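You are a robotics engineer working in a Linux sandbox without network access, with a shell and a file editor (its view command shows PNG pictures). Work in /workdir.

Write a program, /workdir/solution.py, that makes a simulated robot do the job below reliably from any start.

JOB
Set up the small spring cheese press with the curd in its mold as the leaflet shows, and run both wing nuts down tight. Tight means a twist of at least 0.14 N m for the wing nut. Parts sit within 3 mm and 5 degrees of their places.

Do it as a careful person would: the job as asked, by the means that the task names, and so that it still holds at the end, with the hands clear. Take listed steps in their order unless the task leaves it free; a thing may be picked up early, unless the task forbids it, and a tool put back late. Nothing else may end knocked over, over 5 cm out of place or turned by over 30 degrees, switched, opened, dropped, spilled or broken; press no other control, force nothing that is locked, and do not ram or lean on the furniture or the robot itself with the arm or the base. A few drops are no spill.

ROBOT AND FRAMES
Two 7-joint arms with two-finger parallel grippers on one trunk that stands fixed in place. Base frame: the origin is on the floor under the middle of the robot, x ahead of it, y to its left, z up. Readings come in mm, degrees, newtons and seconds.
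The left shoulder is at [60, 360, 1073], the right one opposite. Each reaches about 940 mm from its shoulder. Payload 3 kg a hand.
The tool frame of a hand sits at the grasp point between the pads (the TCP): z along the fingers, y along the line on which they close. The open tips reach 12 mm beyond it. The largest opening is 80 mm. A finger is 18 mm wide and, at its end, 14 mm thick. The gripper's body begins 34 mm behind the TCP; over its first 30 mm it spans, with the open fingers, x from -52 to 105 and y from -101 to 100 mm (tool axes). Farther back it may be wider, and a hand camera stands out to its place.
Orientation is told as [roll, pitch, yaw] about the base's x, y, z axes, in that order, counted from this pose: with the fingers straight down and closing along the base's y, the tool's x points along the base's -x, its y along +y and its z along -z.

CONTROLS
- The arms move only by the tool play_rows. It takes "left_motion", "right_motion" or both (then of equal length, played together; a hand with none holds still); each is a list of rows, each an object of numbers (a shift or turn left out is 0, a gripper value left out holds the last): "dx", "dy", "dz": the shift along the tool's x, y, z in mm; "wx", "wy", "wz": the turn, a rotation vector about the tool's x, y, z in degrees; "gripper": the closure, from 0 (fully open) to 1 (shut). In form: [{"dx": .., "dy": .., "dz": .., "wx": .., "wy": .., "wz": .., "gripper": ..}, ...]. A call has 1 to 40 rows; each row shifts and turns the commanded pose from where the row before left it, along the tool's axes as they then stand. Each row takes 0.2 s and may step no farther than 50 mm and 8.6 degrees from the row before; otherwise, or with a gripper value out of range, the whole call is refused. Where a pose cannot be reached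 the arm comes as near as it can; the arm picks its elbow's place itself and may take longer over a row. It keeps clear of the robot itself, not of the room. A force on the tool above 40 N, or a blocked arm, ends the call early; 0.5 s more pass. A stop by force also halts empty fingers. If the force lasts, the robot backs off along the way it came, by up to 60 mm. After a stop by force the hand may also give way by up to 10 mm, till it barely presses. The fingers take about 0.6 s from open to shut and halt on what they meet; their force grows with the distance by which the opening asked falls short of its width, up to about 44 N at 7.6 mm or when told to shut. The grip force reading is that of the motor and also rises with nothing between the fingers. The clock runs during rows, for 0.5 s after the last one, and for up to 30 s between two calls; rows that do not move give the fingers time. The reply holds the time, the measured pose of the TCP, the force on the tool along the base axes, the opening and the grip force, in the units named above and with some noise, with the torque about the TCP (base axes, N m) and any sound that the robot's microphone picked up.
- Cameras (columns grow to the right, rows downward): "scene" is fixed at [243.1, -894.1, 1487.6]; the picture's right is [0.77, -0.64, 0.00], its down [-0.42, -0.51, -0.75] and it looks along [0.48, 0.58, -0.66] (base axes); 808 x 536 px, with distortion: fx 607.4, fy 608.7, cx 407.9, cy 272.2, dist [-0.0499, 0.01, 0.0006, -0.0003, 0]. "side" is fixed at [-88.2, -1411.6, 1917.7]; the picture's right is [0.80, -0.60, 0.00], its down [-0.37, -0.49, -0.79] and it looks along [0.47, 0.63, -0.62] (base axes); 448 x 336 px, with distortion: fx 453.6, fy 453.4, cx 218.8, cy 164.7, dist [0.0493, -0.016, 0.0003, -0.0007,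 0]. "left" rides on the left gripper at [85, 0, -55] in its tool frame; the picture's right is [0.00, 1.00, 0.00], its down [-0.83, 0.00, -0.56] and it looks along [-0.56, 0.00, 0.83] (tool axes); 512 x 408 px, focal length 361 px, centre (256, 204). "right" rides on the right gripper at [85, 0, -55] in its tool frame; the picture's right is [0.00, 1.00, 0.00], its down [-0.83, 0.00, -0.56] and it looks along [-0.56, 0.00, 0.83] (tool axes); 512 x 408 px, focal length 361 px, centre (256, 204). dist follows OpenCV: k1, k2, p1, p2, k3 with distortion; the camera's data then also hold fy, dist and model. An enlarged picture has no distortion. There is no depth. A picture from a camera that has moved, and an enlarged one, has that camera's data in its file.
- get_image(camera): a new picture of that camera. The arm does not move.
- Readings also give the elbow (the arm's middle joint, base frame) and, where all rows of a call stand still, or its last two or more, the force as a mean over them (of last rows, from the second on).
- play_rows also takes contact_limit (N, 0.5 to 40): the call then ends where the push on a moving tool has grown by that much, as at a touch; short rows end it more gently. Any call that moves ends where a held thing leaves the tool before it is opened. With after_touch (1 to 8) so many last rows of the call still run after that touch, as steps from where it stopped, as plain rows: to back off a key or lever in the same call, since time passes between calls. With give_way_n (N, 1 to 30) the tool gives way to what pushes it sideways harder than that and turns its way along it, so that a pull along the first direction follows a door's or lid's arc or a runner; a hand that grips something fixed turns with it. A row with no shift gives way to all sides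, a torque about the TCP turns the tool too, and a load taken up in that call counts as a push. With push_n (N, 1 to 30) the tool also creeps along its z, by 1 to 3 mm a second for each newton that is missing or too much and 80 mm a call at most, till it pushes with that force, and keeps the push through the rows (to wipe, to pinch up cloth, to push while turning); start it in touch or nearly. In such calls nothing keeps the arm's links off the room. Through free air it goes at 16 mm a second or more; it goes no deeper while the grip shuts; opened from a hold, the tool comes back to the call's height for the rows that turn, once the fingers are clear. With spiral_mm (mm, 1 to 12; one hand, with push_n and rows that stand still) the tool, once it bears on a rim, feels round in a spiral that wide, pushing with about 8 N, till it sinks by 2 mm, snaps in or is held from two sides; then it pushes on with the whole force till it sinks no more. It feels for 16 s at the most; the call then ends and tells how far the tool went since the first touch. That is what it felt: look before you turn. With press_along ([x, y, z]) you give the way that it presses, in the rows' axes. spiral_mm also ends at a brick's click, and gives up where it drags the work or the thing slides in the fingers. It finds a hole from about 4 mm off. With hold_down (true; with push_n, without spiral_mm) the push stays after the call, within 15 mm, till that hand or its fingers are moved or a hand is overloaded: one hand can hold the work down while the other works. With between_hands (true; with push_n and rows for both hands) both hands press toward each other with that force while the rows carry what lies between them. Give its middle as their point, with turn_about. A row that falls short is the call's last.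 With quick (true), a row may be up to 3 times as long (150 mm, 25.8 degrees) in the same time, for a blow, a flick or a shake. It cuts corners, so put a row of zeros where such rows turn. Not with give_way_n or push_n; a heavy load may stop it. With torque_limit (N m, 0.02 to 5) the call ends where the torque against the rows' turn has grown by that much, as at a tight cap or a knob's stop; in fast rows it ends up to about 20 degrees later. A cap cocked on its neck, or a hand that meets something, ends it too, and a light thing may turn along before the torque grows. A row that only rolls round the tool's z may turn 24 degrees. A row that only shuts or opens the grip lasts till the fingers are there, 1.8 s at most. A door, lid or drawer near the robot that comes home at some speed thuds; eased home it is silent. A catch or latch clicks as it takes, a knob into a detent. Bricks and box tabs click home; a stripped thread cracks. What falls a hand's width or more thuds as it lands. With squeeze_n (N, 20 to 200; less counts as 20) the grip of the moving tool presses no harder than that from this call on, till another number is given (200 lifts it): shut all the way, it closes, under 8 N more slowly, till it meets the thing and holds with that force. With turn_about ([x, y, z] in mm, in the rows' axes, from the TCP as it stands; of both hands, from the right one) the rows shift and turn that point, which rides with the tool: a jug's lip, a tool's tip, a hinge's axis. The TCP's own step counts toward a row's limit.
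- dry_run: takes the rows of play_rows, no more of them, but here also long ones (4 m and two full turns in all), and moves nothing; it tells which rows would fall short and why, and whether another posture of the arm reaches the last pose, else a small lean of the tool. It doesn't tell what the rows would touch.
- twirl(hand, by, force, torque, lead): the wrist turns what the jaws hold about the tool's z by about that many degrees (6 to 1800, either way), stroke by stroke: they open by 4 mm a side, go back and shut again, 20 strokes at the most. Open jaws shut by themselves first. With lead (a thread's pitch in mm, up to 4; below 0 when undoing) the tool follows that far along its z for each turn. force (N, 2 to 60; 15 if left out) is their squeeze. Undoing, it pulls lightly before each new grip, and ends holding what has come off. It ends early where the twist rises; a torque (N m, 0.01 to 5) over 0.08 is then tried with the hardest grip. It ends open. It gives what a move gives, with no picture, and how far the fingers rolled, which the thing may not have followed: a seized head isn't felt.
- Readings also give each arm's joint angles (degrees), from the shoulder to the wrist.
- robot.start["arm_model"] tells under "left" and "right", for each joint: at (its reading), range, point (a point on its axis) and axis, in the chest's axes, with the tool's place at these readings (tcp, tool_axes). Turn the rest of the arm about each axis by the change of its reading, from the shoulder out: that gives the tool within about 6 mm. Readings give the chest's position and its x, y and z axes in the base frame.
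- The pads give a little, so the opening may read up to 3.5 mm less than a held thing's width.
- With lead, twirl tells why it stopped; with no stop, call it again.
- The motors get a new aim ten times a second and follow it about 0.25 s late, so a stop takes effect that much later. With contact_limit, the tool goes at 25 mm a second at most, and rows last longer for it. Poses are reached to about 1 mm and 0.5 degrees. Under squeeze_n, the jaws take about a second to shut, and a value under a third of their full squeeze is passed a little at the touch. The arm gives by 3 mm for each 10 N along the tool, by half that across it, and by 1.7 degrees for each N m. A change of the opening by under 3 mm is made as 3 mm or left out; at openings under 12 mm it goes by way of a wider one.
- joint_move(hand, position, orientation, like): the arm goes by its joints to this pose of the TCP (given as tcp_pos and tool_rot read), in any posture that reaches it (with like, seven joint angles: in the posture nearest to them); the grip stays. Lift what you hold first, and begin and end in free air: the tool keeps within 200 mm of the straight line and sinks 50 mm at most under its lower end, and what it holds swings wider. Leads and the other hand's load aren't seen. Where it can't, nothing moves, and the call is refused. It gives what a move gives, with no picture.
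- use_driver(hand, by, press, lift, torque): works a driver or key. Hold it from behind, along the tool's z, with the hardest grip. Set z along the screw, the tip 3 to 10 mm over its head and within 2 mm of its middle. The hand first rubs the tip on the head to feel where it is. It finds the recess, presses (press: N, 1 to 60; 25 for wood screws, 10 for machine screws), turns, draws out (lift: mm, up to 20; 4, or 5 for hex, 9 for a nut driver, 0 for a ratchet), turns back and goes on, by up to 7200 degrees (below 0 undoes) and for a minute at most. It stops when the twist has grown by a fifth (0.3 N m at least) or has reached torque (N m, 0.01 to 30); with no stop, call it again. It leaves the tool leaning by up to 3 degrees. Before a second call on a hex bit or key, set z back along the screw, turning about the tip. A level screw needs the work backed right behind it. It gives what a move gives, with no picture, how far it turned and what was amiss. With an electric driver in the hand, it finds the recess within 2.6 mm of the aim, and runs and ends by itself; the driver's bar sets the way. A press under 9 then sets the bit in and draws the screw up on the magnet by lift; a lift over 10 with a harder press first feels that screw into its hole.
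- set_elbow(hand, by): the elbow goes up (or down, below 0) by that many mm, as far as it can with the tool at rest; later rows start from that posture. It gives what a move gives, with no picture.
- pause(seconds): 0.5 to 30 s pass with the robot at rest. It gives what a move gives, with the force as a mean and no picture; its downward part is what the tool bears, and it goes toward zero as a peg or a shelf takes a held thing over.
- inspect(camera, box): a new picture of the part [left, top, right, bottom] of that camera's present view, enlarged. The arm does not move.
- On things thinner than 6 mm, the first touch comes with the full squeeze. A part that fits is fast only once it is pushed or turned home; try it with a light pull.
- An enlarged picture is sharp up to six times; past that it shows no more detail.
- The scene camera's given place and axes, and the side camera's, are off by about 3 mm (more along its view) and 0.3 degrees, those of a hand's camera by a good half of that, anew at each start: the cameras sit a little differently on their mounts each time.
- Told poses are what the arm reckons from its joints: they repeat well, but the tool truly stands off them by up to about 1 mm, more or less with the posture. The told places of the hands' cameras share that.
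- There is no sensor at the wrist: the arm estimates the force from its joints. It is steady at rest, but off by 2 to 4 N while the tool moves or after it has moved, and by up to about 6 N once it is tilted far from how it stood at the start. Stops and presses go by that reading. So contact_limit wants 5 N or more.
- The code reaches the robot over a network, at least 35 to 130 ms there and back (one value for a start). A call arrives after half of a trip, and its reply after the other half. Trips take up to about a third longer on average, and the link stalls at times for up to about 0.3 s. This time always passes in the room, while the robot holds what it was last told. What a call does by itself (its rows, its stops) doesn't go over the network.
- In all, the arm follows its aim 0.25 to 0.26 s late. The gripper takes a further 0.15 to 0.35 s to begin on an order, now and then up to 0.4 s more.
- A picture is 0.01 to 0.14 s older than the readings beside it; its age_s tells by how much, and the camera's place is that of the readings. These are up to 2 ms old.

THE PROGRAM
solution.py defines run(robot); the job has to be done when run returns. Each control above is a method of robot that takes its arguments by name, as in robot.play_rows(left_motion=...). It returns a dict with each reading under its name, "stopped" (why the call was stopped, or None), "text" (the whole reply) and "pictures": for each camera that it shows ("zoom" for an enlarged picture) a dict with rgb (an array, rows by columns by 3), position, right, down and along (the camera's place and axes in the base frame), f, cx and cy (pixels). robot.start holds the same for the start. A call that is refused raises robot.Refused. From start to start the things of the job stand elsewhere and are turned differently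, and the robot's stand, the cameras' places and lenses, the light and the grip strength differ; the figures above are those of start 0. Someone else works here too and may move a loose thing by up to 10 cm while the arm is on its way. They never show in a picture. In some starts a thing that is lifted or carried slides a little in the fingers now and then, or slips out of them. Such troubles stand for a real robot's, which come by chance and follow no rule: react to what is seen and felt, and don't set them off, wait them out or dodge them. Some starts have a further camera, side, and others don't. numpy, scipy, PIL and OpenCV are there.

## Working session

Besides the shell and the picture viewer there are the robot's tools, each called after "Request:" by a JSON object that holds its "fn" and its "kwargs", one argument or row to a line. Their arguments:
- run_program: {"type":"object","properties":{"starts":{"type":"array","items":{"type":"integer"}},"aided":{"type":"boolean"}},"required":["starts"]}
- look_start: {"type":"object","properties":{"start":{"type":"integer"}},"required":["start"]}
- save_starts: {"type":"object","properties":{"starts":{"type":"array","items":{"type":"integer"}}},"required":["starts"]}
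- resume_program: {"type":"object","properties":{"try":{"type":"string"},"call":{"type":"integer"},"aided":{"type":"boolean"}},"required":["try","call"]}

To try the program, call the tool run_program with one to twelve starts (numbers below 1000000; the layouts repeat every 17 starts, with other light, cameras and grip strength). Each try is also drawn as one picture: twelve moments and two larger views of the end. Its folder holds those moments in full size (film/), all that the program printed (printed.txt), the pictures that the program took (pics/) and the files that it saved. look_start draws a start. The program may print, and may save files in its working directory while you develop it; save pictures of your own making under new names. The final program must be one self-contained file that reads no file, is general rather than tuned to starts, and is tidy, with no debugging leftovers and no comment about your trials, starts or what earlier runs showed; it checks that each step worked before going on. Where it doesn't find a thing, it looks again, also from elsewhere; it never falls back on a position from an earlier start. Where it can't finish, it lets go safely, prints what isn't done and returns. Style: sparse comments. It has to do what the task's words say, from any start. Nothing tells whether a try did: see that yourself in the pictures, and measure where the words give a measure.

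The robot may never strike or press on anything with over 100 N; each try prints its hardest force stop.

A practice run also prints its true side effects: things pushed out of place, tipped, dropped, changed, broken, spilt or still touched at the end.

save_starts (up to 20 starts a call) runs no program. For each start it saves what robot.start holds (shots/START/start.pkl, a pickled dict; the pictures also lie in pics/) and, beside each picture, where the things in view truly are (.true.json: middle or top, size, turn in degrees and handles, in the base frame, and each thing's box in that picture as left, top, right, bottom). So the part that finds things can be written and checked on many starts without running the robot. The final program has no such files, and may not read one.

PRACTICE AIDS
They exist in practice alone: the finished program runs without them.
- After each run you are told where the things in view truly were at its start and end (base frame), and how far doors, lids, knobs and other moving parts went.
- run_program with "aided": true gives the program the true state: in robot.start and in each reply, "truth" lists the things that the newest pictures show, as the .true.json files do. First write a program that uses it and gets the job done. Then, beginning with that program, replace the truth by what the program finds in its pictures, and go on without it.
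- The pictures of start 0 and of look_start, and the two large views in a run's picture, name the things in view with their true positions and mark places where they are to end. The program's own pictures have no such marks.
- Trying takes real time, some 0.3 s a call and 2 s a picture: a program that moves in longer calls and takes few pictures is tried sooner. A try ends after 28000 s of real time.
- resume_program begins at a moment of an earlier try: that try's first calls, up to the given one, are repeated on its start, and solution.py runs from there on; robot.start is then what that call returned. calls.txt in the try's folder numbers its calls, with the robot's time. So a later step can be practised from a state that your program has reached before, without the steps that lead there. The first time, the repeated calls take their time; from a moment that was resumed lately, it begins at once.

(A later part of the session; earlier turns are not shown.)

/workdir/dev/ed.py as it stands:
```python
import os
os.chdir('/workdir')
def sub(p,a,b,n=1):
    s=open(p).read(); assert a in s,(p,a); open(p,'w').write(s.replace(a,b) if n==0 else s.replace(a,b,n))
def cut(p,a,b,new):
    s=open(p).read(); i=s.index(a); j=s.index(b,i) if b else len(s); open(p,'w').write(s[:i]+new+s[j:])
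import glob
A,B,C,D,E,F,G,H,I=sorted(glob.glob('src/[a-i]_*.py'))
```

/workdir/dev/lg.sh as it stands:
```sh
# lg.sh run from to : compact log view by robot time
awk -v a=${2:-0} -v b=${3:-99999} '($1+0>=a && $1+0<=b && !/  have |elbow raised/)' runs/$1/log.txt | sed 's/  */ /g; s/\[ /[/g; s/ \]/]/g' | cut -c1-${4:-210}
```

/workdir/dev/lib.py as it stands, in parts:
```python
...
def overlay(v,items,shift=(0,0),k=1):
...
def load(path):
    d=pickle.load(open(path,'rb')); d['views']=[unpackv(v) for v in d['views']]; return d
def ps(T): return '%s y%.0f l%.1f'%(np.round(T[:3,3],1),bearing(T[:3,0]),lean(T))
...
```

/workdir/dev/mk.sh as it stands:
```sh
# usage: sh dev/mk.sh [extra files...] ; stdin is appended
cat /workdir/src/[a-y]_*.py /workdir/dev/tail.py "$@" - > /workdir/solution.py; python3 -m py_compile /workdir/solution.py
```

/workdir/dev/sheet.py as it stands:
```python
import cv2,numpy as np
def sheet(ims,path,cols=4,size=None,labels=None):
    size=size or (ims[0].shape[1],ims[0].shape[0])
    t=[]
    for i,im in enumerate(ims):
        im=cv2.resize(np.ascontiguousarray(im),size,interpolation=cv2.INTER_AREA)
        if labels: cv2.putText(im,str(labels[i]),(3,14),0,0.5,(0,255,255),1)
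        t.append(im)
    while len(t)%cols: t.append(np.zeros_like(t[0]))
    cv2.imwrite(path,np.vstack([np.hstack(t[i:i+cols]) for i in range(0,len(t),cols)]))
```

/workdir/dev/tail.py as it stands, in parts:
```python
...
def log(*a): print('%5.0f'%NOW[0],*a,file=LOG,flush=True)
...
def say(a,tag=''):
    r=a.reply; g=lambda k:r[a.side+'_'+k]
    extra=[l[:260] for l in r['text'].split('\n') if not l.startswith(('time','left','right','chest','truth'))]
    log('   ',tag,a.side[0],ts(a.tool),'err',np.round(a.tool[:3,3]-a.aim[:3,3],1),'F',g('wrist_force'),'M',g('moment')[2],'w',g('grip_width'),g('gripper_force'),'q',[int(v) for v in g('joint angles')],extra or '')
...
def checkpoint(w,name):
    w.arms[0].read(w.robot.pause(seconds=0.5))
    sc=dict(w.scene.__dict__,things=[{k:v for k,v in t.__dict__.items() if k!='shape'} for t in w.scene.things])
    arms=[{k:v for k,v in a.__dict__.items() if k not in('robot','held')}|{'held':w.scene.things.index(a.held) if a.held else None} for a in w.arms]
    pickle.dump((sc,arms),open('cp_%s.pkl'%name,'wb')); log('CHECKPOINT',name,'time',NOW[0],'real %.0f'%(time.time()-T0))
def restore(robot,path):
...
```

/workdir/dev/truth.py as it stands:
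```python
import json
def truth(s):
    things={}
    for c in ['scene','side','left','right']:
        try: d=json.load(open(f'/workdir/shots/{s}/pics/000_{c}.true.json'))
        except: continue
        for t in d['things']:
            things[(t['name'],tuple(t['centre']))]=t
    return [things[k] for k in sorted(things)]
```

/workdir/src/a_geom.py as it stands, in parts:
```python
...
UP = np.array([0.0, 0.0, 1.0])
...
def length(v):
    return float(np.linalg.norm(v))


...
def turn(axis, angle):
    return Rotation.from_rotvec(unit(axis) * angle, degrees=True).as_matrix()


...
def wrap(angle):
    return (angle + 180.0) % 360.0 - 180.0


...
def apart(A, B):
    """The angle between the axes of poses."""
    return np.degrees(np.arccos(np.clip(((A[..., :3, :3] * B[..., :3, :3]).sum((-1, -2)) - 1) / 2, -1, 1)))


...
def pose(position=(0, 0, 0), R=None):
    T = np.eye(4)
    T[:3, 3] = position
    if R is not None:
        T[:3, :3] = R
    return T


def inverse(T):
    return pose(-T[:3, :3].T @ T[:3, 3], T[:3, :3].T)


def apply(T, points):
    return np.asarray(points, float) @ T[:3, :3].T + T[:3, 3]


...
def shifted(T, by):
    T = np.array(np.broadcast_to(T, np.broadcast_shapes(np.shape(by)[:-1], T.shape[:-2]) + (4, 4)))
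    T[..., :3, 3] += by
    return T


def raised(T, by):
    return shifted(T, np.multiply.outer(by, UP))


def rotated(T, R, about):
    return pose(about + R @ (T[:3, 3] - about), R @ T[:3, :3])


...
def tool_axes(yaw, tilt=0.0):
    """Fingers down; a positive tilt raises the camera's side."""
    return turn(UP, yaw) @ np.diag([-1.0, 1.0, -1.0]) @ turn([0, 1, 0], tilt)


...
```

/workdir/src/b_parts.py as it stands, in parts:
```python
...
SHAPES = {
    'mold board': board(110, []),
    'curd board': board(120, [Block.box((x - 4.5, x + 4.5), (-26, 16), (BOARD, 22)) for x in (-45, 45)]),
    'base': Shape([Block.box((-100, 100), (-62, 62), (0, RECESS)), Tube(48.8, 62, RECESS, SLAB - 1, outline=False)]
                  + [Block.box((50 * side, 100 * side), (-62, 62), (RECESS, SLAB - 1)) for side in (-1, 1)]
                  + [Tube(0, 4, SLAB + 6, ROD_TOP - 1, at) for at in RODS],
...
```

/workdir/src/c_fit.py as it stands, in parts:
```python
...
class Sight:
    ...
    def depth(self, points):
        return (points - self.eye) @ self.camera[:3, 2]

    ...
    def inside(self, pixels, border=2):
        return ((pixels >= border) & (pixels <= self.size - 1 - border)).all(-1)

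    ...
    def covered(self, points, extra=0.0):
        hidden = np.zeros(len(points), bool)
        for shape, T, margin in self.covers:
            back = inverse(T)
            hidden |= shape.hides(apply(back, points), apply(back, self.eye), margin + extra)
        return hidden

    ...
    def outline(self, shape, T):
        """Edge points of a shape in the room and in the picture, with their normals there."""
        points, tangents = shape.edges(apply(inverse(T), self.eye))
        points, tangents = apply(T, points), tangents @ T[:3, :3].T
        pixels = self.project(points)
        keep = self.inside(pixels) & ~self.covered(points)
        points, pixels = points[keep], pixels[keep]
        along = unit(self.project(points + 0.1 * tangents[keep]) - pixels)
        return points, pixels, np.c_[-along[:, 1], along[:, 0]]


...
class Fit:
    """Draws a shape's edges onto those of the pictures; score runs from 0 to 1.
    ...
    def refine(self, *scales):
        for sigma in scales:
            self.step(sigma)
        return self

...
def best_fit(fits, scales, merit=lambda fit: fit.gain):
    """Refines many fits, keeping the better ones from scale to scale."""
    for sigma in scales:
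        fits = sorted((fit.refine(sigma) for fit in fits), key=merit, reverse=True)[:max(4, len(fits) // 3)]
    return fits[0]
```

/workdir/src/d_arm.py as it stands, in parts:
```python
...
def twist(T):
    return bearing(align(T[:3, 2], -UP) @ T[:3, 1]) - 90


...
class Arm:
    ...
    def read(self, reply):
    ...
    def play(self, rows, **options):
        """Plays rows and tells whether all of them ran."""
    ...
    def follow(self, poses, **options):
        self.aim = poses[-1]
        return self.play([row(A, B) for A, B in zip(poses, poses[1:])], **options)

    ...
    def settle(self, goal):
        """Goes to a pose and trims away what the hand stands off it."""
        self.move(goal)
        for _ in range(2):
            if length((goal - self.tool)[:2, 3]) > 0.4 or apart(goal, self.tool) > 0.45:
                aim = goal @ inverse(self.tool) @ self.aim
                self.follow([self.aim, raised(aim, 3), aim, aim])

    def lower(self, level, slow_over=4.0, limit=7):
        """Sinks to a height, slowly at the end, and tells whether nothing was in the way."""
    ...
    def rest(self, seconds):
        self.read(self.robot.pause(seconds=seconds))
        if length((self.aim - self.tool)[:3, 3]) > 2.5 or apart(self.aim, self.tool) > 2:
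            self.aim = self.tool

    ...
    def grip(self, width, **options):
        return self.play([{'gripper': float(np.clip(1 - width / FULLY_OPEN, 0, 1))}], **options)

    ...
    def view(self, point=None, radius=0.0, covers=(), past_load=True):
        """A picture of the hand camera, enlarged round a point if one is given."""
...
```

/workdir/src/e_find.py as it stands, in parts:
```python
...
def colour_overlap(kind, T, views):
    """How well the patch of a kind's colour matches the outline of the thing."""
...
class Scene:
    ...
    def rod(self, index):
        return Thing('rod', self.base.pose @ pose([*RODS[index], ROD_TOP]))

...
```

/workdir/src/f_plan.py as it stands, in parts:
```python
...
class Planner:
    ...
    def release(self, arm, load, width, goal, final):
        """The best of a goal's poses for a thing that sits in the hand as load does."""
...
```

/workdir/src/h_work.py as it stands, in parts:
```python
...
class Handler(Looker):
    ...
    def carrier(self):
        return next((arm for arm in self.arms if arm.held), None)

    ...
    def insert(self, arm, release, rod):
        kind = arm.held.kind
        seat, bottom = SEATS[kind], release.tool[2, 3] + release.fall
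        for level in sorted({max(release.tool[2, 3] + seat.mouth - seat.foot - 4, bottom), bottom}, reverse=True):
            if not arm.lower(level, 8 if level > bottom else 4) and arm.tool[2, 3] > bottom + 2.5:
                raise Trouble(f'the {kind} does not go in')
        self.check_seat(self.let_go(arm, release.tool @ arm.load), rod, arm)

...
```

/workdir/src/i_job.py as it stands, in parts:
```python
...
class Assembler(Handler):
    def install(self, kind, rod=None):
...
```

View /tmp/show.png

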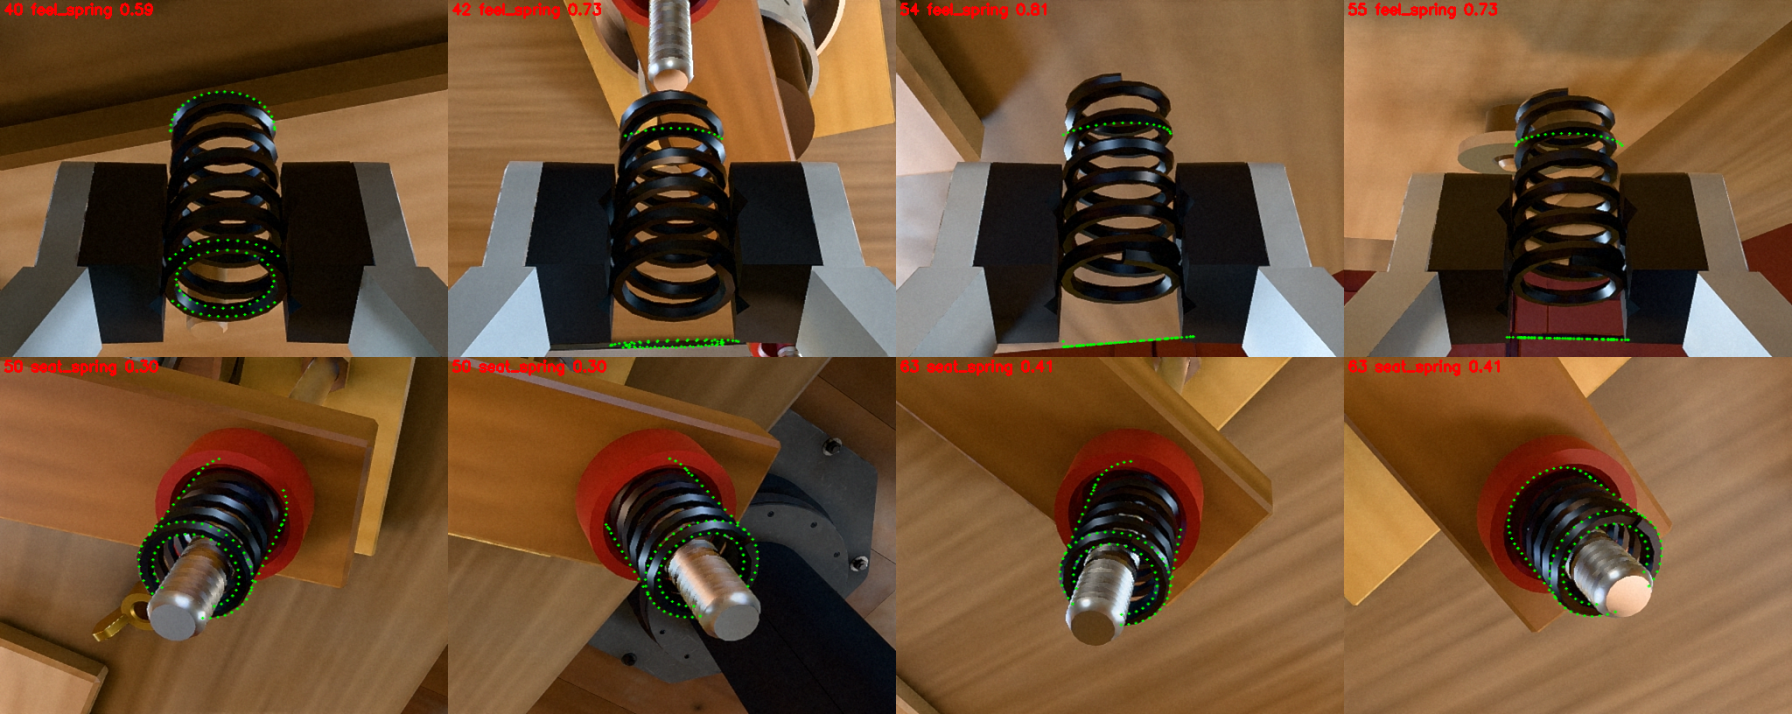

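```bash
cd /workdir; cat > /tmp/t.py <<'E'
import sys; sys.path.insert(0,'/workdir/dev')
from lib import *
for f in sorted(glob.glob('/workdir/runs/01[5-9]*/d/*feel*')):
    d=load(f); sh=SHAPES[d['kind']]; k=d['kind']; T=d['before']; axes=d['tool'][:3,:3]; view=d['views'][0]
    starts = [shifted(rotated(T, turn(axes[:, 1], pitch), d['tool'][:3, 3]), axes @ (x, 0, z)) for pitch, x, z in itertools.product((0, -15, 15), (0, -4, 4), (0, -4, 4, 9))]
    fits = [Fit(sh, s, [view], (2, 0.4, 2, 3, 6, 3), axes=axes) for s in starts]
    merit=lambda f:max(f.gain,.01)*colour_overlap(k,f.pose,[view])
    st=fits[0].refine(1,.6,.4,.25); sl=best_fit(fits[1:],(2,1.2,.7,.4,.25),merit)
    sh_=lambda f:(apply(f.pose,sh.middle)-apply(T,sh.middle))@axes
    if merit(sl)>1.1*merit(st) and (length(sh_(sl)-sh_(st))>1 or apart(sl.pose,st.pose)>4):
        print(f[14:-4],'st %.2f %.1f m%.1f'%(st.score,st.gain,merit(st)),sh_(st).round(1),'| sl %.2f %.1f m%.1f'%(sl.score,sl.gain,merit(sl)),sh_(sl).round(1),'%.0f'%apart(sl.pose,T))
E
python3 /tmp/t.py; ls runs/01[5-9]*/d/*feel* | wc -l
```

```text
015_start0/d/026_feel_nut st 0.29 0.6 m0.0 [-0.2  0.   0.1] | sl 0.25 0.3 m0.1 [1.7 0.  4.2] 18
015_start0/d/027_feel_nut st 0.68 2.8 m0.0 [-0.2  0.  -0.2] | sl 0.56 3.4 m0.1 [ 4.6  0.3 -4.3] 2
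015_start0/d/034_feel_dish st 0.45 2.7 m2.7 [-1.4 -0.1  1.4] | sl 0.49 3.2 m3.2 [-3.   0.1  3.1] 2
015_start0/d/038_feel_dish st 0.38 2.1 m2.1 [-0.2 -0.1  1.2] | sl 0.45 3.0 m3.0 [-3.7 -0.2  3.9] 1
015_start0/d/043_feel_dish st 0.36 1.9 m1.9 [-0.  -0.2  0.5] | sl 0.40 2.3 m2.3 [-2.6 -0.1  3.8] 2
015_start0/d/049_feel_mold st 0.10 -1.2 m0.0 [ 0.4 -0.1 -0.5] | sl 0.26 0.3 m0.1 [11.4 -0.2 -5.3] 17
015_start0/d/058_feel_curd st 0.17 -0.4 m0.0 [0.3 0.4 0.1] | sl 0.25 0.2 m0.1 [-0.2  0.3 -0.7] 9
015_start0/d/059_feel_curd st 0.20 -0.1 m0.0 [0.3 0.2 0.1] | sl 0.24 0.1 m0.1 [0.  0.3 0.1] 11
015_start0/d/062_feel_curd st 0.19 -0.2 m0.0 [ 0.2 -0.2  0.1] | sl 0.22 0.1 m0.1 [ 0.6  0.2 -0.2] 13
015_start0/d/063_feel_curd st 0.19 -0.1 m0.0 [ 0.2 -0.1  0.2] | sl 0.19 -0.3 m0.0 [ 0.7 -0.1 10.3] 13
015_start0/d/066_feel_curd st 0.10 -0.8 m0.0 [-0.6  0.   0. ] | sl 0.21 0.0 m0.0 [ 9.3 -0.2 -4.6] 11
015_start0/d/067_feel_curd st 0.10 -0.8 m0.0 [ 0.2  0.1 -0.2] | sl 0.15 -0.6 m0.0 [ 5.8 -0.3  8.7] 14
015_start0/d/071_feel_curd st 0.18 -0.2 m0.0 [ 0.4  0.1 -0.4] | sl 0.26 0.4 m0.2 [ 0.  -0.1 -3.7] 1
015_start0/d/072_feel_curd st 0.17 -0.3 m0.0 [ 0.3  0.1 -0.6] | sl 0.24 0.3 m0.1 [-0.  -0.1 -4.1] 1
015_start0/d/076_feel_curd st 0.18 -0.2 m0.0 [ 0.1 -0.1  0.3] | sl 0.22 0.1 m0.0 [ 0.1 -0.1  8. ] 2
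015_start0/d/077_feel_curd st 0.17 -0.3 m0.0 [-0.3 -0.1 -0.2] | sl 0.22 0.1 m0.0 [ 0.1 -0.1  7.9] 2
015_start0/d/081_feel_curd st 0.16 -0.3 m0.0 [ 0.4 -0.1  0.7] | sl 0.16 -0.7 m0.0 [ 0.9 -0.1 11.2] 11
015_start0/d/082_feel_curd st 0.15 -0.4 m0.0 [0.4 0.1 0.6] | sl 0.21 0.0 m0.0 [-2.3 -0.1 -5.9] 17
015_start0/d/083_feel_curd st 0.16 -0.3 m0.0 [-0.1  0.  -0.2] | sl 0.16 -0.4 m0.0 [-3.1 -0.  -4.8] 16
015_start0/d/086_feel_curd st 0.12 -0.7 m0.0 [ 0.1 -0.  -0.5] | sl 0.17 -0.4 m0.0 [ 8.8 -0.1  1.4] 16
015_start0/d/087_feel_curd st 0.11 -0.8 m0.0 [ 0.5  0.1 -0.4] | sl 0.27 0.4 m0.1 [-8.4 -0.1 -6.3] 12
015_start0/d/091_feel_curd st 0.19 -0.2 m0.0 [ 1.4 -0.2  1.1] | sl 0.21 0.1 m0.0 [0.1 0.1 3.5] 3
015_start14/d/013_feel_dish st 0.25 0.3 m0.3 [-2.2  0.  -1.4] | sl 0.48 2.6 m2.6 [-5.5 -0.4 -2.7] 4
015_start2/d/014_feel_dish st 0.39 2.2 m2.2 [-0.9 -0.3  1.7] | sl 0.46 3.3 m3.3 [-2.5 -0.1  4.2] 1
016_start0/d/007_feel_curd st 0.25 0.4 m0.1 [0.5 0.1 0.2] | sl 0.59 2.9 m0.7 [ 4.2  0.1 13.3] 0
016_start0/d/008_feel_curd st 0.12 -0.7 m0.0 [-0.2 -0.  -0.4] | sl 0.18 -0.4 m0.0 [ 8.9 -0.3  2.7] 22
016_start0/d/009_feel_curd st 0.12 -0.7 m0.0 [ 0.3 -0.1  0.1] | sl 0.15 -0.7 m0.0 [6.9 0.  2.6] 17
016_start14/d/008_feel_curd st 0.37 1.5 m0.2 [-0.7 -0.1  0.6] | sl 0.46 2.2 m0.3 [-1.8 -0.3  0.3] 3
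016_start14/d/009_feel_curd st 0.52 1.8 m0.2 [-2.6 -1.1  1. ] | sl 0.47 2.5 m0.3 [-0.1  0.  -3. ] 3
016_start14/d/010_feel_curd st 0.54 2.7 m0.3 [-2.4 -0.6  0.9] | sl 0.51 2.6 m0.3 [-0.1  0.2 -1.9] 2
016_start2/d/007_feel_curd st 0.63 3.2 m0.6 [-2.1 -0.3  1.1] | sl 0.61 3.4 m0.6 [-4.5 -0.3  3.1] 2
016_start2/d/008_feel_curd st 0.65 2.9 m0.5 [-2.6 -0.9  0.7] | sl 0.65 3.2 m0.6 [-5.  -0.8  2.6] 2
016_start2/d/009_feel_curd st 0.59 2.8 m0.6 [-2.2 -0.2  1.4] | sl 0.58 3.2 m0.6 [-4.6 -0.1  3.5] 1
016_start2/d/010_feel_curd st 0.41 1.3 m0.3 [-2.1  0.2  1.2] | sl 0.41 1.6 m0.3 [-4.6  0.2  3.1] 2
016_start2/d/011_feel_curd st 0.29 0.4 m0.1 [-2.2  0.   0.9] | sl 0.35 1.1 m0.2 [-4.1  0.1  4.6] 15
016_start2/d/012_feel_curd st 0.23 0.2 m0.0 [0.9 0.  0.3] | sl 0.40 1.6 m0.4 [ 0.8 -0.1 -6.6] 21
017_start0/d/035_feel_dish st 0.50 3.0 m3.0 [-2.5 -0.4  2.1] | sl 0.57 4.0 m4.0 [-5.5 -0.3  4.4] 1
017_start0/d/041_feel_dish st 0.29 0.8 m0.8 [-0.9 -0.1 -0.5] | sl 0.61 4.2 m4.2 [-5.3  0.2 -1.1] 3
017_start0/d/046_feel_dish st 0.34 1.3 m1.3 [-1.6 -0.1 -0.8] | sl 0.64 4.2 m4.2 [-4.  -0.1 -1. ] 3
017_start0/d/051_feel_dish st 0.72 3.6 m3.6 [ 0.4 -0.  -0.9] | sl 0.72 4.5 m4.5 [-0.4 -0.1 -2.2] 3
017_start0/d/056_feel_dish st 0.28 0.8 m0.8 [-1.8  0.1  0. ] | sl 0.62 4.1 m4.1 [-4.   0.2 -1.2] 2
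017_start0/d/073_feel_dish st 0.30 1.1 m1.1 [-0.7  0.1  0.4] | sl 0.64 4.5 m4.5 [-4.2  0.2  0.2] 2
017_start2/d/020_feel_dish st 0.38 2.0 m2.0 [-0.6 -0.2  1. ] | sl 0.41 2.4 m2.4 [-3.4 -0.1  3.9] 2
018_start2/d/003_feel_curd st 0.60 3.2 m0.7 [-2.  -0.1  0.7] | sl 0.61 3.5 m0.8 [-4.4 -0.   2.6] 1
019_start2/d/054_feel_spring st 0.53 3.1 m2.1 [-0.  -0.1 -0.6] | sl 0.81 5.3 m2.8 [-1.5  0.2 -7.2] 16
135
```

```bash
cd /workdir; cat > /tmp/t.py <<'E'
import sys; sys.path.insert(0,'/workdir/dev')
from lib import *
ims=[]
for f in ('017_start2/d/020','017_start0/d/035'):
    d=load(glob.glob('/workdir/runs/'+f+'*')[0]); sh=SHAPES['dish']; v=d['views'][0]
    print(v.f,v.centre,v.size,inverse(d['tool'])@d['before'])
    ims.append(np.hstack([overlay(v,[(sh,T)],k=2)[250:816,:760] for T in (d['before'],d['pose'])]))
cv2.imwrite('/tmp/show.png',np.vstack(ims))
E
python3 /tmp/t.py
```

```text
361.0 [255.5 203.5] [512 408] [[-0.97 -0.26  0.   -0.15]
 [-0.26  0.97  0.   46.9 ]
 [-0.    0.   -1.   24.  ]
 [ 0.    0.    0.    1.  ]]
361.0 [255.5 203.5] [512 408] [[-0.44  0.76 -0.47  9.92]
 [ 0.86  0.5   0.   46.98]
 [ 0.24 -0.41 -0.88 24.57]
 [ 0.    0.    0.    1.  ]]
```

View /tmp/show.png

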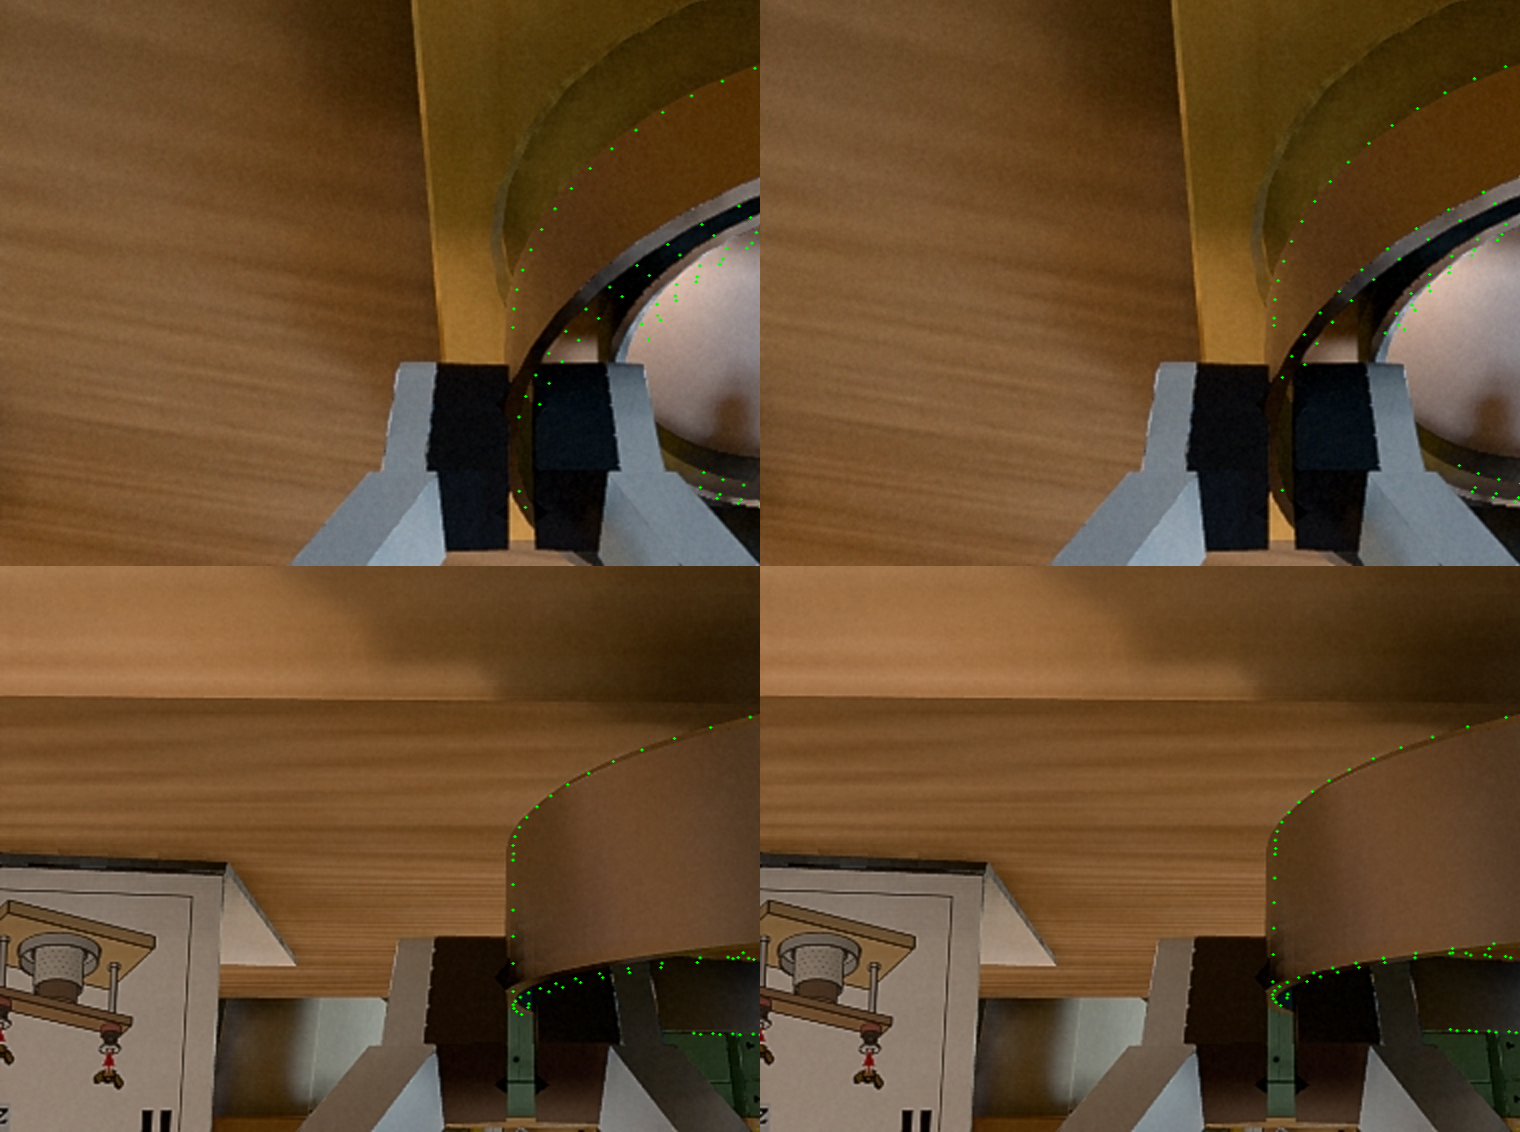

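```bash
cd /workdir; python3 - <<'E'
exec(open('/workdir/dev/ed.py').read())
sub(C,"""        keep = self.inside(pixels) & ~self.covered(points)
        points, pixels = points[keep], pixels[keep]
""","""        keep = np.flatnonzero(self.inside(pixels) & ~self.covered(points))
        cells = np.round(pixels[keep] * self.depth(apply(T, shape.middle)) / self.f) @ (1, 1e4)
        keep = keep[np.unique(cells, return_index=True)[1]]
        points, pixels = points[keep], pixels[keep]
""")
E
cat > /tmp/t.py <<'E'
import sys; sys.path.insert(0,'/workdir/dev')
from lib import *
for f in sorted(glob.glob('/workdir/runs/01[9]*/d/*feel*')):
    d=load(f); sh=SHAPES[d['kind']]; k=d['kind']; T=d['before']; axes=d['tool'][:3,:3]; view=d['views'][0]
    starts = [shifted(rotated(T, turn(axes[:, 1], pitch), d['tool'][:3, 3]), axes @ (x, 0, z)) for pitch, x, z in itertools.product((0, -15, 15), (0, -4, 4), (0, -4, 4, 9))]
    fits = [Fit(sh, s, [view], (2, 0.4, 2, 3, 6, 3), axes=axes) for s in starts]
    merit=lambda f:f.gain
    st=fits[0].refine(1,.6,.4,.25); sl=best_fit(fits[1:],(2,1.2,.7,.4,.25),merit)
    sh_=lambda f:(apply(f.pose,sh.middle)-apply(T,sh.middle))@axes
    if merit(sl)>1.0*merit(st) and (length(sh_(sl)-sh_(st))>1 or apart(sl.pose,st.pose)>4):
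        print(f[14:-4],'st %.2f %.1f'%(st.score,st.gain),sh_(st).round(1),'| sl %.2f %.1f'%(sl.score,sl.gain),sh_(sl).round(1),'%.0f'%apart(sl.pose,T))
E
python3 /tmp/t.py
sh dev/mk.sh <<'E'
def start_nut(w,arm,release,rod):
    say(arm,'over'); log('load',ps(arm.load),'nut',ps(arm.tool@arm.load),'rod',w.scene.rod(rod).pose[:3,3])
    checkpoint(w,'over%d'%rod)
    r=w.robot; s=arm.side
    arm.lower(release.tool[2,3],8,5); say(arm,'touch')
    arm.rest(0.5); say(arm,'rest')
    arm.play([{'wz':12}]*15,push_n=5); say(arm,'turned'); arm.rest(0.5); say(arm,'rest')
    arm.view(apply(arm.tool,[0,0,5]),30)
    for k in range(7):
        arm.read(r.twirl(hand=s,by=720,force=15,torque=0.2,lead=1.25)); say(arm,'twirl'); arm.aim=arm.tool
        log(arm.reply['text'].split('\n')[0][:400]); log([x for x in arm.reply if not x.startswith(('left','right'))])
        arm.view(apply(arm.tool,[0,0,5]),30)
    raise KeyError
Assembler.start_nut=start_nut
def run(robot):
    w=restore(robot,'/workdir/runs/019_start2/cp_washer1.pkl')
    try: w.install('nut',0)
    except Exception: log(traceback.format_exc())
E
```

```text
019_start2/d/003_feel_curd st 0.64 3.4 [-2.1 -0.   0.6] | sl 0.64 3.7 [-4.5  0.   2.6] 1
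019_start2/d/005_feel_curd st 0.66 3.9 [-0.5 -0.   0.7] | sl 0.66 4.0 [-3.   0.   2.8] 2
019_start2/d/036_feel_cup st 0.87 7.2 [ 0.  -0.1 -0. ] | sl 0.88 7.2 [-1.4 -0.1  1. ] 0
019_start2/d/043_feel_spring st 0.69 2.8 [-0.4 -0.1  0.8] | sl 0.54 2.9 [3.3 0.1 3.8] 21
019_start2/d/054_feel_spring st 0.56 3.0 [-0.  -0.4 -0.7] | sl 0.61 3.2 [ 2.3 -0.3 -2.5] 1
019_start2/d/055_feel_spring st 0.60 2.3 [-0.3  0.   0.6] | sl 0.52 2.7 [ 2.6 -0.1  5.5] 15
019_start2/d/056_feel_spring st 0.63 2.6 [ 0.   0.  -0.3] | sl 0.55 2.9 [-1.3  0.1  7.3] 13
019_start2/d/060_feel_spring st 0.50 2.6 [-0.2 -0.3 -0.1] | sl 0.53 3.0 [-3.9  0.1  4.1] 3
```

Request:
{"fn": "resume_program", "kwargs": {
  "try": "019_start2",
  "call": 784
}}

```text
start 2: the program ran to its end; ended at 1201 s after 147 calls; force stops 0; side effects: none; picture: runs/020_start2/film.png
truly, at the start (base frame, mm): spring press base middle [864.0, -122.0, 825.0], turned -3.0 degrees; whey dish middle [841.0, 180.0, 768.0], turned 98.0 degrees; cheese mold middle [791.0, 50.0, 787.0], turned -72.0 degrees; drained curd middle [839.0, -385.0, 778.0], turned -90.0 degrees; maple follower middle [839.0, -470.0, 773.0], turned -90.0 degrees; walnut pusher middle [931.0, -421.0, 760.0], turned -154.0 degrees; oak crossbar middle [755.0, -465.0, 774.0], turned -90.0 degrees; spring cup middle [688.0, 175.0, 762.0], turned -85.0 degrees; press spring middle [629.0, 197.0, 759.0], turned -108.0 degrees; wide washer middle [699.0, 74.0, 766.0], turned -92.0 degrees; spring cup middle [707.0, -397.0, 762.0], turned 105.0 degrees; press spring middle [626.0, -416.0, 759.0], turned 121.0 degrees; wide washer middle [685.0, -495.0, 766.0], turned -90.0 degrees; wing nut middle [666.0, -78.0, 753.0], turned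 86.0 degrees; wing nut middle [702.0, -624.0, 753.0], turned 65.0 degrees; cheese mold board middle [775.0, 101.0, 758.0], turned -92.0 degrees
truly, at the end (base frame, mm): spring press base middle [700.0, -170.0, 825.0], turned 15.0 degrees; whey dish middle [700.0, -171.0, 772.0], turned 113.0 degrees; cheese mold middle [698.0, -170.0, 795.0], turned -115.0 degrees; drained curd middle [697.0, -169.0, 786.0], turned -104.0 degrees; maple follower middle [698.0, -170.0, 823.0], turned -75.0 degrees; walnut pusher middle [698.0, -170.0, 834.0], turned -19.0 degrees; oak crossbar middle [700.0, -170.0, 856.0], turned 15.0 degrees; spring cup middle [772.0, -150.0, 868.0], turned -146.0 degrees; press spring middle [772.0, -149.0, 880.0], turned 126.0 degrees; wide washer middle [772.0, -150.0, 895.0], turned -79.0 degrees; spring cup middle [627.0, -189.0, 868.0], turned 45.0 degrees; press spring middle [628.0, -190.0, 880.0], turned -104.0 degrees; wide washer middle [627.0, -189.0, 895.0], turned -80.0 degrees; wing nut middle [654.0, -66.0, 755.0], turned 48.0 degrees; wing nut middle [627.0, -190.0, 908.0], turned 118.0 degrees; curd board middle [760.0, -466.0, 758.0], turned -90.0 degrees
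trying again: the nut is not where it was
```

```bash
cd /workdir; sh dev/lg.sh 020_start2 0 9999 420 | grep -v " plan .* n1 \|confirm\|^ *[0-9]* \['time" | sed 's/ q \[[-0-9, ]*\]//' | head -60
```

```text
 0 plan nut n30 right grasp 2.9 [699.8 -622.5 759.5] y65 s0.2 open 28 -> stage 1.2 [701.3 -548.3 771.4] y-30 s0.0 fall 0.0 lean 90 1.3s
 859 recognise #1 nut 0.19 [693.2 -620.1 754.3] y65 l90.3 mid [702.6 -624.4 754.3] moved [-0.1 -0.5 -0.3]
 859 TROUBLE the nut is not where it was
 864 SEARCH nut [702.65 -623.86 754.55]
 925 recognise #2 nut 0.56 [778.2 -632.7 746.4] y72 l1.4 mid [778.3 -632.9 756.7] moved [0.2 -0.3 -1.4]
 925 plan nut n0 none 0.0s
 929 recognise #3 nut 0.56 [778.2 -632.8 746.1] y72 l1.4 mid [778.2 -633. 756.4] moved [-0. -0.1 -0.3]
 929 plan nut n0 none 0.0s
 929 SHOVE nut ('right', '[786.8 -600.8 771.3] y75 s0.0', '[773.9 -649.1 771.3] y75 s0.0') 0.2s
 938 grip 0.0 r [787.1 -601.4 816.1] y75 s0.2 err [-0.1 0. -0.1] F [-0.1, -0.6, -1.8] M 0.11 w 0.0 19.8 
 944 lowered True 0.6 over the level F [0.6 0. -1.]
 954 recognise #4 nut 0.55 [766.7 -675.2 746.3] y75 l1.3 mid [766.8 -675.4 756.6] moved [0.2 1. 0.2]
 954 plan nut n12 right grasp 1.3 [766.5 -675.5 764.3] y-16 s3.4 open 52 -> final 0.5 [629.4 -190.9 921.7] y135 s4.0 fall 0.0 lean 0 0.0s
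 961 recognise #5 nut 0.62 [766.7 -675.8 746.] y75 l0.4 mid [766.6 -675.8 756.3] moved [-0.2 -0.3 -0.4]
 961 plan nut n12 right grasp 0.2 [766.2 -675.7 763.9] y-15 s4.3 open 52 -> final 0.5 [629.4 -190.9 921.7] y135 s4.0 fall 0.0 lean 0 0.0s
 965 grip 52.5 r [766.5 -675.1 811.1] y-15 s4.2 err [0.3 0.6 -0.6] F [-0.2, -1.0, -1.4] M -0.06 w 54.9 0.0 
 970 lowered True -0.0 over the level F [-0.6 1. -1.2]
 972 grip 0.0 r [766.5 -675.8 763.9] y-15 s4.2 err [0.5 0.9 -0.4] F [-0.5, 1.0, -1.1] M 0.06 w 38.1 17.3 
 973 feel #7 nut 0.68 (gain 5.9 / 5.7) shift [0.12 -0.04 -0.1] turn [0.3 0.3 -0.1] w 38.1
 982 guide #8 rod 0.38 [629.2 -190.6 905.5] y15 l0.0 moved [0.02 0.06 -0.15]
 983 feel #9 nut 0.71 (gain 6.2 / 6.0) shift [0.12 0. -0.05] turn [-0.5 -0.1 -0.6] w 38.1
 987 over r [628.9 -191. 927.8] y149 s3.9 err [-0.1 -0.8 0.4] F [-0.2, -0.1, -1.2] M 0.16 w 38.1 17.7 
 987 load [1.3 0. 17.8] y89 l176.0 nut [629. -191. 910.] y-120 l0.1 rod [629.22 -190.56 905.53]
 988 CHECKPOINT over0 time 988.2 real 704
 990 STOP r [629.1 -190.4 923.3] y149 s3.9 err [0.1 -0.2 2.4] F [0.0, -0.2, -0.9] M 0.2 w 38.1 17.3 ["stopped in row 5 (right hand): the force on the tool changed by as much as was asked; the commanded pose now lies on the row's line, as far along as the tool got"]
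 990 lowered False 2.0 over the level F [0. -0.2 -0.9]
 990 touch r [629.1 -190.4 923.3] y149 s3.9 err [0.1 -0.2 0.4] F [0.0, -0.2, -0.9] M 0.2 w 38.1 17.3 ["stopped in row 5 (right hand): the force on the tool changed by as much as was asked; the commanded pose now lies on the row's line, as far along as the tool got"]
 991 rest r [629.1 -190.4 923.3] y149 s3.9 err [0.1 -0.2 0.4] F [-0.1, -0.3, -1.0] M 0.2 w 38.1 17.8 
 994 turned r [629.3 -190.5 920.3] y-31 s4.2 err [0. 0. 0.] F [-2.2, -2.3, 1.6] M 0.05 w 37.8 18.4 
 995 rest r [629.4 -190.5 920.3] y-31 s4.2 err [0.1 0. 0.] F [-2.6, -2.0, 2.6] M 0.07 w 37.8 18.5 
 1048 twirl r [629. -190.5 917.9] y-31 s4.2 err [-0.2 0.1 -2.4] F [-0.7, 0.1, -1.6] M 0.03 w 57.6 0.1 ['fingers rolled: 720.0', 'strokes: 5']
 1048 time: 1047.6
 1048 ['stopped', 'text', 'time', 'chest position', 'chest axes', 'fingers rolled', 'strokes', 'pictures']
 1101 twirl r [628.9 -190.8 915.2] y-32 s4.6 err [0. -0.3 -2.8] F [-1.1, 0.6, -1.1] M 0.07 w 57.6 0.1 ['fingers rolled: 720.0', 'strokes: 5']
 1101 time: 1100.7
 1101 ['stopped', 'text', 'time', 'chest position', 'chest axes', 'fingers rolled', 'strokes', 'pictures']
 1140 STOP r [628.4 -191.3 915.5] y30 s4.9 err [-0.4 -0.5 0.2] F [-0.2, -0.5, -1.2] M 0.07 w 57.6 0.0 ['fingers rolled: 327.0', 'strokes: 4', 'stopped: the twist at the wrist rose to the torque asked for']
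 1140 twirl r [628.4 -191.3 915.5] y30 s4.9 err [-0.4 -0.5 0.2] F [-0.2, -0.5, -1.2] M 0.07 w 57.6 0.0 ['fingers rolled: 327.0', 'strokes: 4', 'stopped: the twist at the wrist rose to the torque asked for']
 1140 time: 1140.1
 1140 ['stopped', 'text', 'time', 'chest position', 'chest axes', 'fingers rolled', 'strokes', 'pictures']
 1154 STOP r [628.4 -191.4 915.6] y25 s5.3 err [-0.1 -0.1 0.1] F [-1.0, -0.6, -1.5] M 0.02 w 57.9 0.1 ['fingers rolled: 2.0', 'strokes: 2', 'stopped: the twist at the wrist rose to the torque asked for']
 1154 twirl r [628.4 -191.4 915.6] y25 s5.3 err [-0.1 -0.1 0.1] F [-1.0, -0.6, -1.5] M 0.02 w 57.9 0.1 ['fingers rolled: 2.0', 'strokes: 2', 'stopped: the twist at the wrist rose to the torque asked for']
 1154 time: 1153.5
 1154 ['stopped', 'text', 'time', 'chest position', 'chest axes', 'fingers rolled', 'strokes', 'pictures']
 1167 STOP r [628.5 -191.6 915.5] y20 s5.5 err [0. -0.2 0.] F [-1.2, -1.2, -1.1] M 0.19 w 57.6 0.0 ['fingers rolled: 2.0', 'strokes: 2', 'stopped: the twist at the wrist rose to the torque asked for']
 1167 twirl r [628.5 -191.6 915.5] y20 s5.5 err [0. -0.2 0.] F [-1.2, -1.2, -1.1] M 0.19 w 57.6 0.0 ['fingers rolled: 2.0', 'strokes: 2', 'stopped: the twist at the wrist rose to the torque asked for']
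 1167 time: 1166.6
 1167 ['stopped', 'text', 'time', 'chest position', 'chest axes', 'fingers rolled', 'strokes', 'pictures']
 1185 STOP r [628.2 -191.1 912.5] y-10 s4.2 err [-0.4 0.5 -3.] F [-0.1, -0.1, -1.1] M 0.12 w 15.3 29.5 ['fingers rolled: 22.0', 'strokes: 1', 'stopped: the grip shut on nothing']
 1185 twirl r [628.2 -191.1 912.5] y-10 s4.2 err [-0.4 0.5 -3.] F [-0.1, -0.1, -1.1] M 0.12 w 15.3 29.5 ['fingers rolled: 22.0', 'strokes: 1', 'stopped: the grip shut on nothing']
 1185 time: 1185.4
 1185 ['stopped', 'text', 'time', 'chest position', 'chest axes', 'fingers rolled', 'strokes', 'pictures']
 1201 STOP r [627.8 -190.9 912.5] y-95 s4.5 err [-0.4 0.2 -0.2] F [-0.8, -0.6, -1.7] M 0.04 w 26.1 0.1 ['fingers rolled: 64.0', 'strokes: 2', 'stopped: the twist at the wrist rose to the torque asked for']
 1201 twirl r [627.8 -190.9 912.5] y-95 s4.5 err [-0.4 0.2 -0.2] F [-0.8, -0.6, -1.7] M 0.04 w 26.1 0.1 ['fingers rolled: 64.0', 'strokes: 2', 'stopped: the twist at the wrist rose to the torque asked for']
 1201 time: 1200.8
 1201 ['stopped', 'text', 'time', 'chest position', 'chest axes', 'fingers rolled', 'strokes', 'pictures']
 1201 Traceback (most recent call last):
 File "solution.py", line 1871, in run
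 try: w.install('nut',0)
 ~~~~~~~~~^^^^^^^^^
```

```bash
cd /workdir; grep " 988.2 s pause" runs/020_start2/calls.txt; sh dev/mk.sh <<'E'
def M(arm):
    arm.read(arm.robot.pause(seconds=1.0)); return arm.reply[arm.side+'_moment'][2]
def run(robot):
    w=restore(robot,'/workdir/runs/020_start2/cp_over0.pkl'); arm=w.carrier(); rod=w.scene.rod(0).pose[:3,3]
    arm.lower(arm.tool[2,3]-7,8,5); say(arm,'touch')
    nut=arm.tool@arm.load
    def spin(by,**o):
        n=int(abs(by)/8)+1; c=(arm.aim@arm.load)[:3,3]
        return arm.follow([raised(rotated(arm.aim,turn(UP,-by*i/n),c),-1.25*by*i/n/360*('push_n' not in o)) for i in range(n+1)],**o)
    spin(180,push_n=5); say(arm,'turned'); nut=arm.tool@arm.load; log(ps(nut))
    arm.grip(52); arm.held=None
    T=pose(nut[:3,3]+[0,0,18],tool_axes(twist(arm.tool)+180)); arm.load=inverse(T)@pose(nut[:3,3])
    z=T[2,3]
    for k in range(16):
        arm.settle(raised(T,-0.625*k)); arm.grip(0,squeeze_n=20); w0=arm.width; m0=M(arm); y0=twist(arm.tool)
        ok=arm.play([{'wz':15,'dz':1.25/24}]*12,torque_limit=0.12); arm.aim=arm.tool
        log(k,'w',w0,'M0',m0,'turned %.0f'%((y0-twist(arm.tool))%360),'M',arm.reply['right_moment'][2],M(arm),'F',arm.force,arm.stopped)
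        if not ok: break
        arm.grip(52)
    checkpoint(w,'seat'); arm.grip(0,squeeze_n=200); y0=twist(arm.tool)
    for d in [-4]*2+[4]*16+[-4]*10:
        arm.play([{'wz':d}]); log('step',d,'at %.1f'%wrap(y0-twist(arm.tool)),'M',M(arm),'F',arm.force,'w',arm.width,arm.reply.get('sound',''),[l for l in arm.reply['text'].split('\n') if 'sound' in l or 'heard' in l])
E
```

```text
912 988.2 s pause
```

Request:
{"fn": "resume_program", "kwargs": {
  "try": "020_start2",
  "call": 912
}}

```text
start 2: the program ran to its end; ended at 1111 s after 80 calls; force stops 0; side effects: press nut is still touched; picture: runs/021_start2/film.png
truly, at the start (base frame, mm): spring press base middle [864.0, -122.0, 825.0], turned -3.0 degrees; whey dish middle [841.0, 180.0, 768.0], turned 98.0 degrees; cheese mold middle [791.0, 50.0, 787.0], turned -72.0 degrees; drained curd middle [839.0, -385.0, 778.0], turned -90.0 degrees; maple follower middle [839.0, -470.0, 773.0], turned -90.0 degrees; walnut pusher middle [931.0, -421.0, 760.0], turned -154.0 degrees; oak crossbar middle [755.0, -465.0, 774.0], turned -90.0 degrees; spring cup middle [688.0, 175.0, 762.0], turned -85.0 degrees; press spring middle [629.0, 197.0, 759.0], turned -108.0 degrees; wide washer middle [699.0, 74.0, 766.0], turned -92.0 degrees; spring cup middle [707.0, -397.0, 762.0], turned 105.0 degrees; press spring middle [626.0, -416.0, 759.0], turned 121.0 degrees; wide washer middle [685.0, -495.0, 766.0], turned -90.0 degrees; wing nut middle [666.0, -78.0, 753.0], turned 86.0 degrees; wing nut middle [702.0, -624.0, 753.0], turned 65.0 degrees; cheese mold board middle [775.0, 101.0, 758.0], turned -92.0 degrees
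truly, at the end (base frame, mm): spring press base middle [701.0, -170.0, 825.0], turned 15.0 degrees; whey dish middle [701.0, -171.0, 772.0], turned 113.0 degrees; cheese mold middle [700.0, -170.0, 795.0], turned -115.0 degrees; walnut pusher middle [699.0, -170.0, 834.0], turned -19.0 degrees; oak crossbar middle [701.0, -170.0, 856.0], turned 15.0 degrees; spring cup middle [773.0, -150.0, 868.0], turned -145.0 degrees; press spring middle [774.0, -149.0, 880.0], turned 127.0 degrees; wide washer middle [773.0, -150.0, 895.0], turned -78.0 degrees; spring cup middle [629.0, -190.0, 868.0], turned 45.0 degrees; press spring middle [630.0, -191.0, 880.0], turned -104.0 degrees; wide washer middle [629.0, -190.0, 895.0], turned -79.0 degrees; wing nut middle [654.0, -66.0, 755.0], turned 48.0 degrees; wing nut middle [629.0, -190.0, 912.0], turned -79.0 degrees; curd board middle [760.0, -466.0, 758.0], turned -90.0 degrees; cheese mold board middle [775.0, 101.0, 758.0], turned -92.0 degrees
```

```bash
cd /workdir; sh dev/lg.sh 021_start2 0 9999 200 | grep -v " grip \|STOP" | sed 's/ q \[[-0-9, ]*\]//' | head -60
```

```text
 990 lowered False 2.4 over the level F [0. -0.2 -0.9]
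 990 touch r [629.3 -190.2 923.2] y149 s3.9 err [0.3 0. 0.4] F [0.0, -0.2, -0.9] M 0.2 w 38.1 17.0 ["stopped in row 5 (right hand): the force on the tool changed by a
 995 turned r [628.9 -190.2 921.1] y-31 s3.4 err [0. 0. 0.] F [-2.3, -1.1, 4.8] M 0.0 w 37.8 18.0 
 995 [628.6 -190.1 903.3] y60 l0.6
 1013 0 w 37.8 M0 0.06 turned 180 M -0.05 -0.05 F [-0.5 -0.6 0.7] None
 1028 1 w 37.8 M0 0.14 turned 180 M 0.05 0.01 F [0.6 0.2 -0.9] None
 1044 2 w 37.8 M0 0.01 turned 123 M 0.03 0.04 F [-0.5 0.2 -0.9] None
 1045 CHECKPOINT seat time 1044.8 real 258
 1048 step -4 at -4.0 M -0.01 F [-0.9 -0.2 -1.] w 37.5 []
 1051 step -4 at -8.1 M -0.11 F [-0.5 -0.5 -1.4] w 37.5 []
 1053 step 4 at -4.3 M -0.11 F [-0.7 -0.5 -1.3] w 37.5 []
 1055 step 4 at -0.3 M -0.06 F [-0.8 -0.4 -1.4] w 37.5 []
 1058 step 4 at 3.6 M -0.04 F [-0.8 -0.8 -1.9] w 37.5 []
 1060 step 4 at 7.7 M 0.0 F [0. -0.6 -1.8] w 37.5 []
 1062 step 4 at 11.8 M 0.07 F [-0.2 0.3 -2.2] w 37.5 []
 1065 step 4 at 15.6 M 0.1 F [-0.4 0.3 -1.1] w 37.5 []
 1067 step 4 at 19.7 M 0.06 F [-0.8 0.4 0.] w 37.5 []
 1069 step 4 at 23.7 M 0.08 F [-1.9 -0.3 -1.2] w 37.5 []
 1072 step 4 at 27.6 M 0.1 F [-0.9 0. -0.9] w 37.5 []
 1074 step 4 at 31.6 M 0.09 F [-0.5 -0.1 -0.7] w 37.5 []
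 1076 step 4 at 35.7 M 0.1 F [0.1 -0.2 -0.9] w 37.5 []
 1079 step 4 at 39.7 M 0.08 F [0.3 -1. -0.5] w 37.5 []
 1081 step 4 at 43.7 M 0.09 F [-0.4 -0.5 -1.] w 37.5 []
 1083 step 4 at 47.8 M 0.17 F [-0.1 0.2 -0.4] w 37.5 []
 1086 step 4 at 51.7 M 0.19 F [0.5 -0.3 -0.3] w 37.5 []
 1088 step 4 at 55.7 M 0.16 F [0. -0.5 -1.] w 37.5 []
 1090 step -4 at 51.8 M 0.13 F [-0.5 -0.1 -1.8] w 37.5 []
 1093 step -4 at 47.8 M 0.06 F [0.1 -0.1 -1.5] w 37.5 []
 1095 step -4 at 43.7 M 0.0 F [0.8 0.1 -1.4] w 37.5 []
 1097 step -4 at 39.8 M 0.0 F [1.6 0.2 -1.4] w 37.5 []
 1100 step -4 at 35.6 M -0.03 F [0.4 -0.4 -1.7] w 37.5 []
 1102 step -4 at 31.8 M 0.07 F [0. -0.5 -2.5] w 37.5 []
 1104 step -4 at 27.9 M 0.13 F [-0.9 0.1 -1.6] w 37.5 []
 1107 step -4 at 23.9 M 0.07 F [-1. 0. -0.7] w 37.5 []
 1109 step -4 at 19.7 M 0.08 F [-0.8 -0.4 -0.9] w 37.5 []
 1111 step -4 at 15.9 M 0.1 F [-0.7 0. -0.5] w 37.5 []
```

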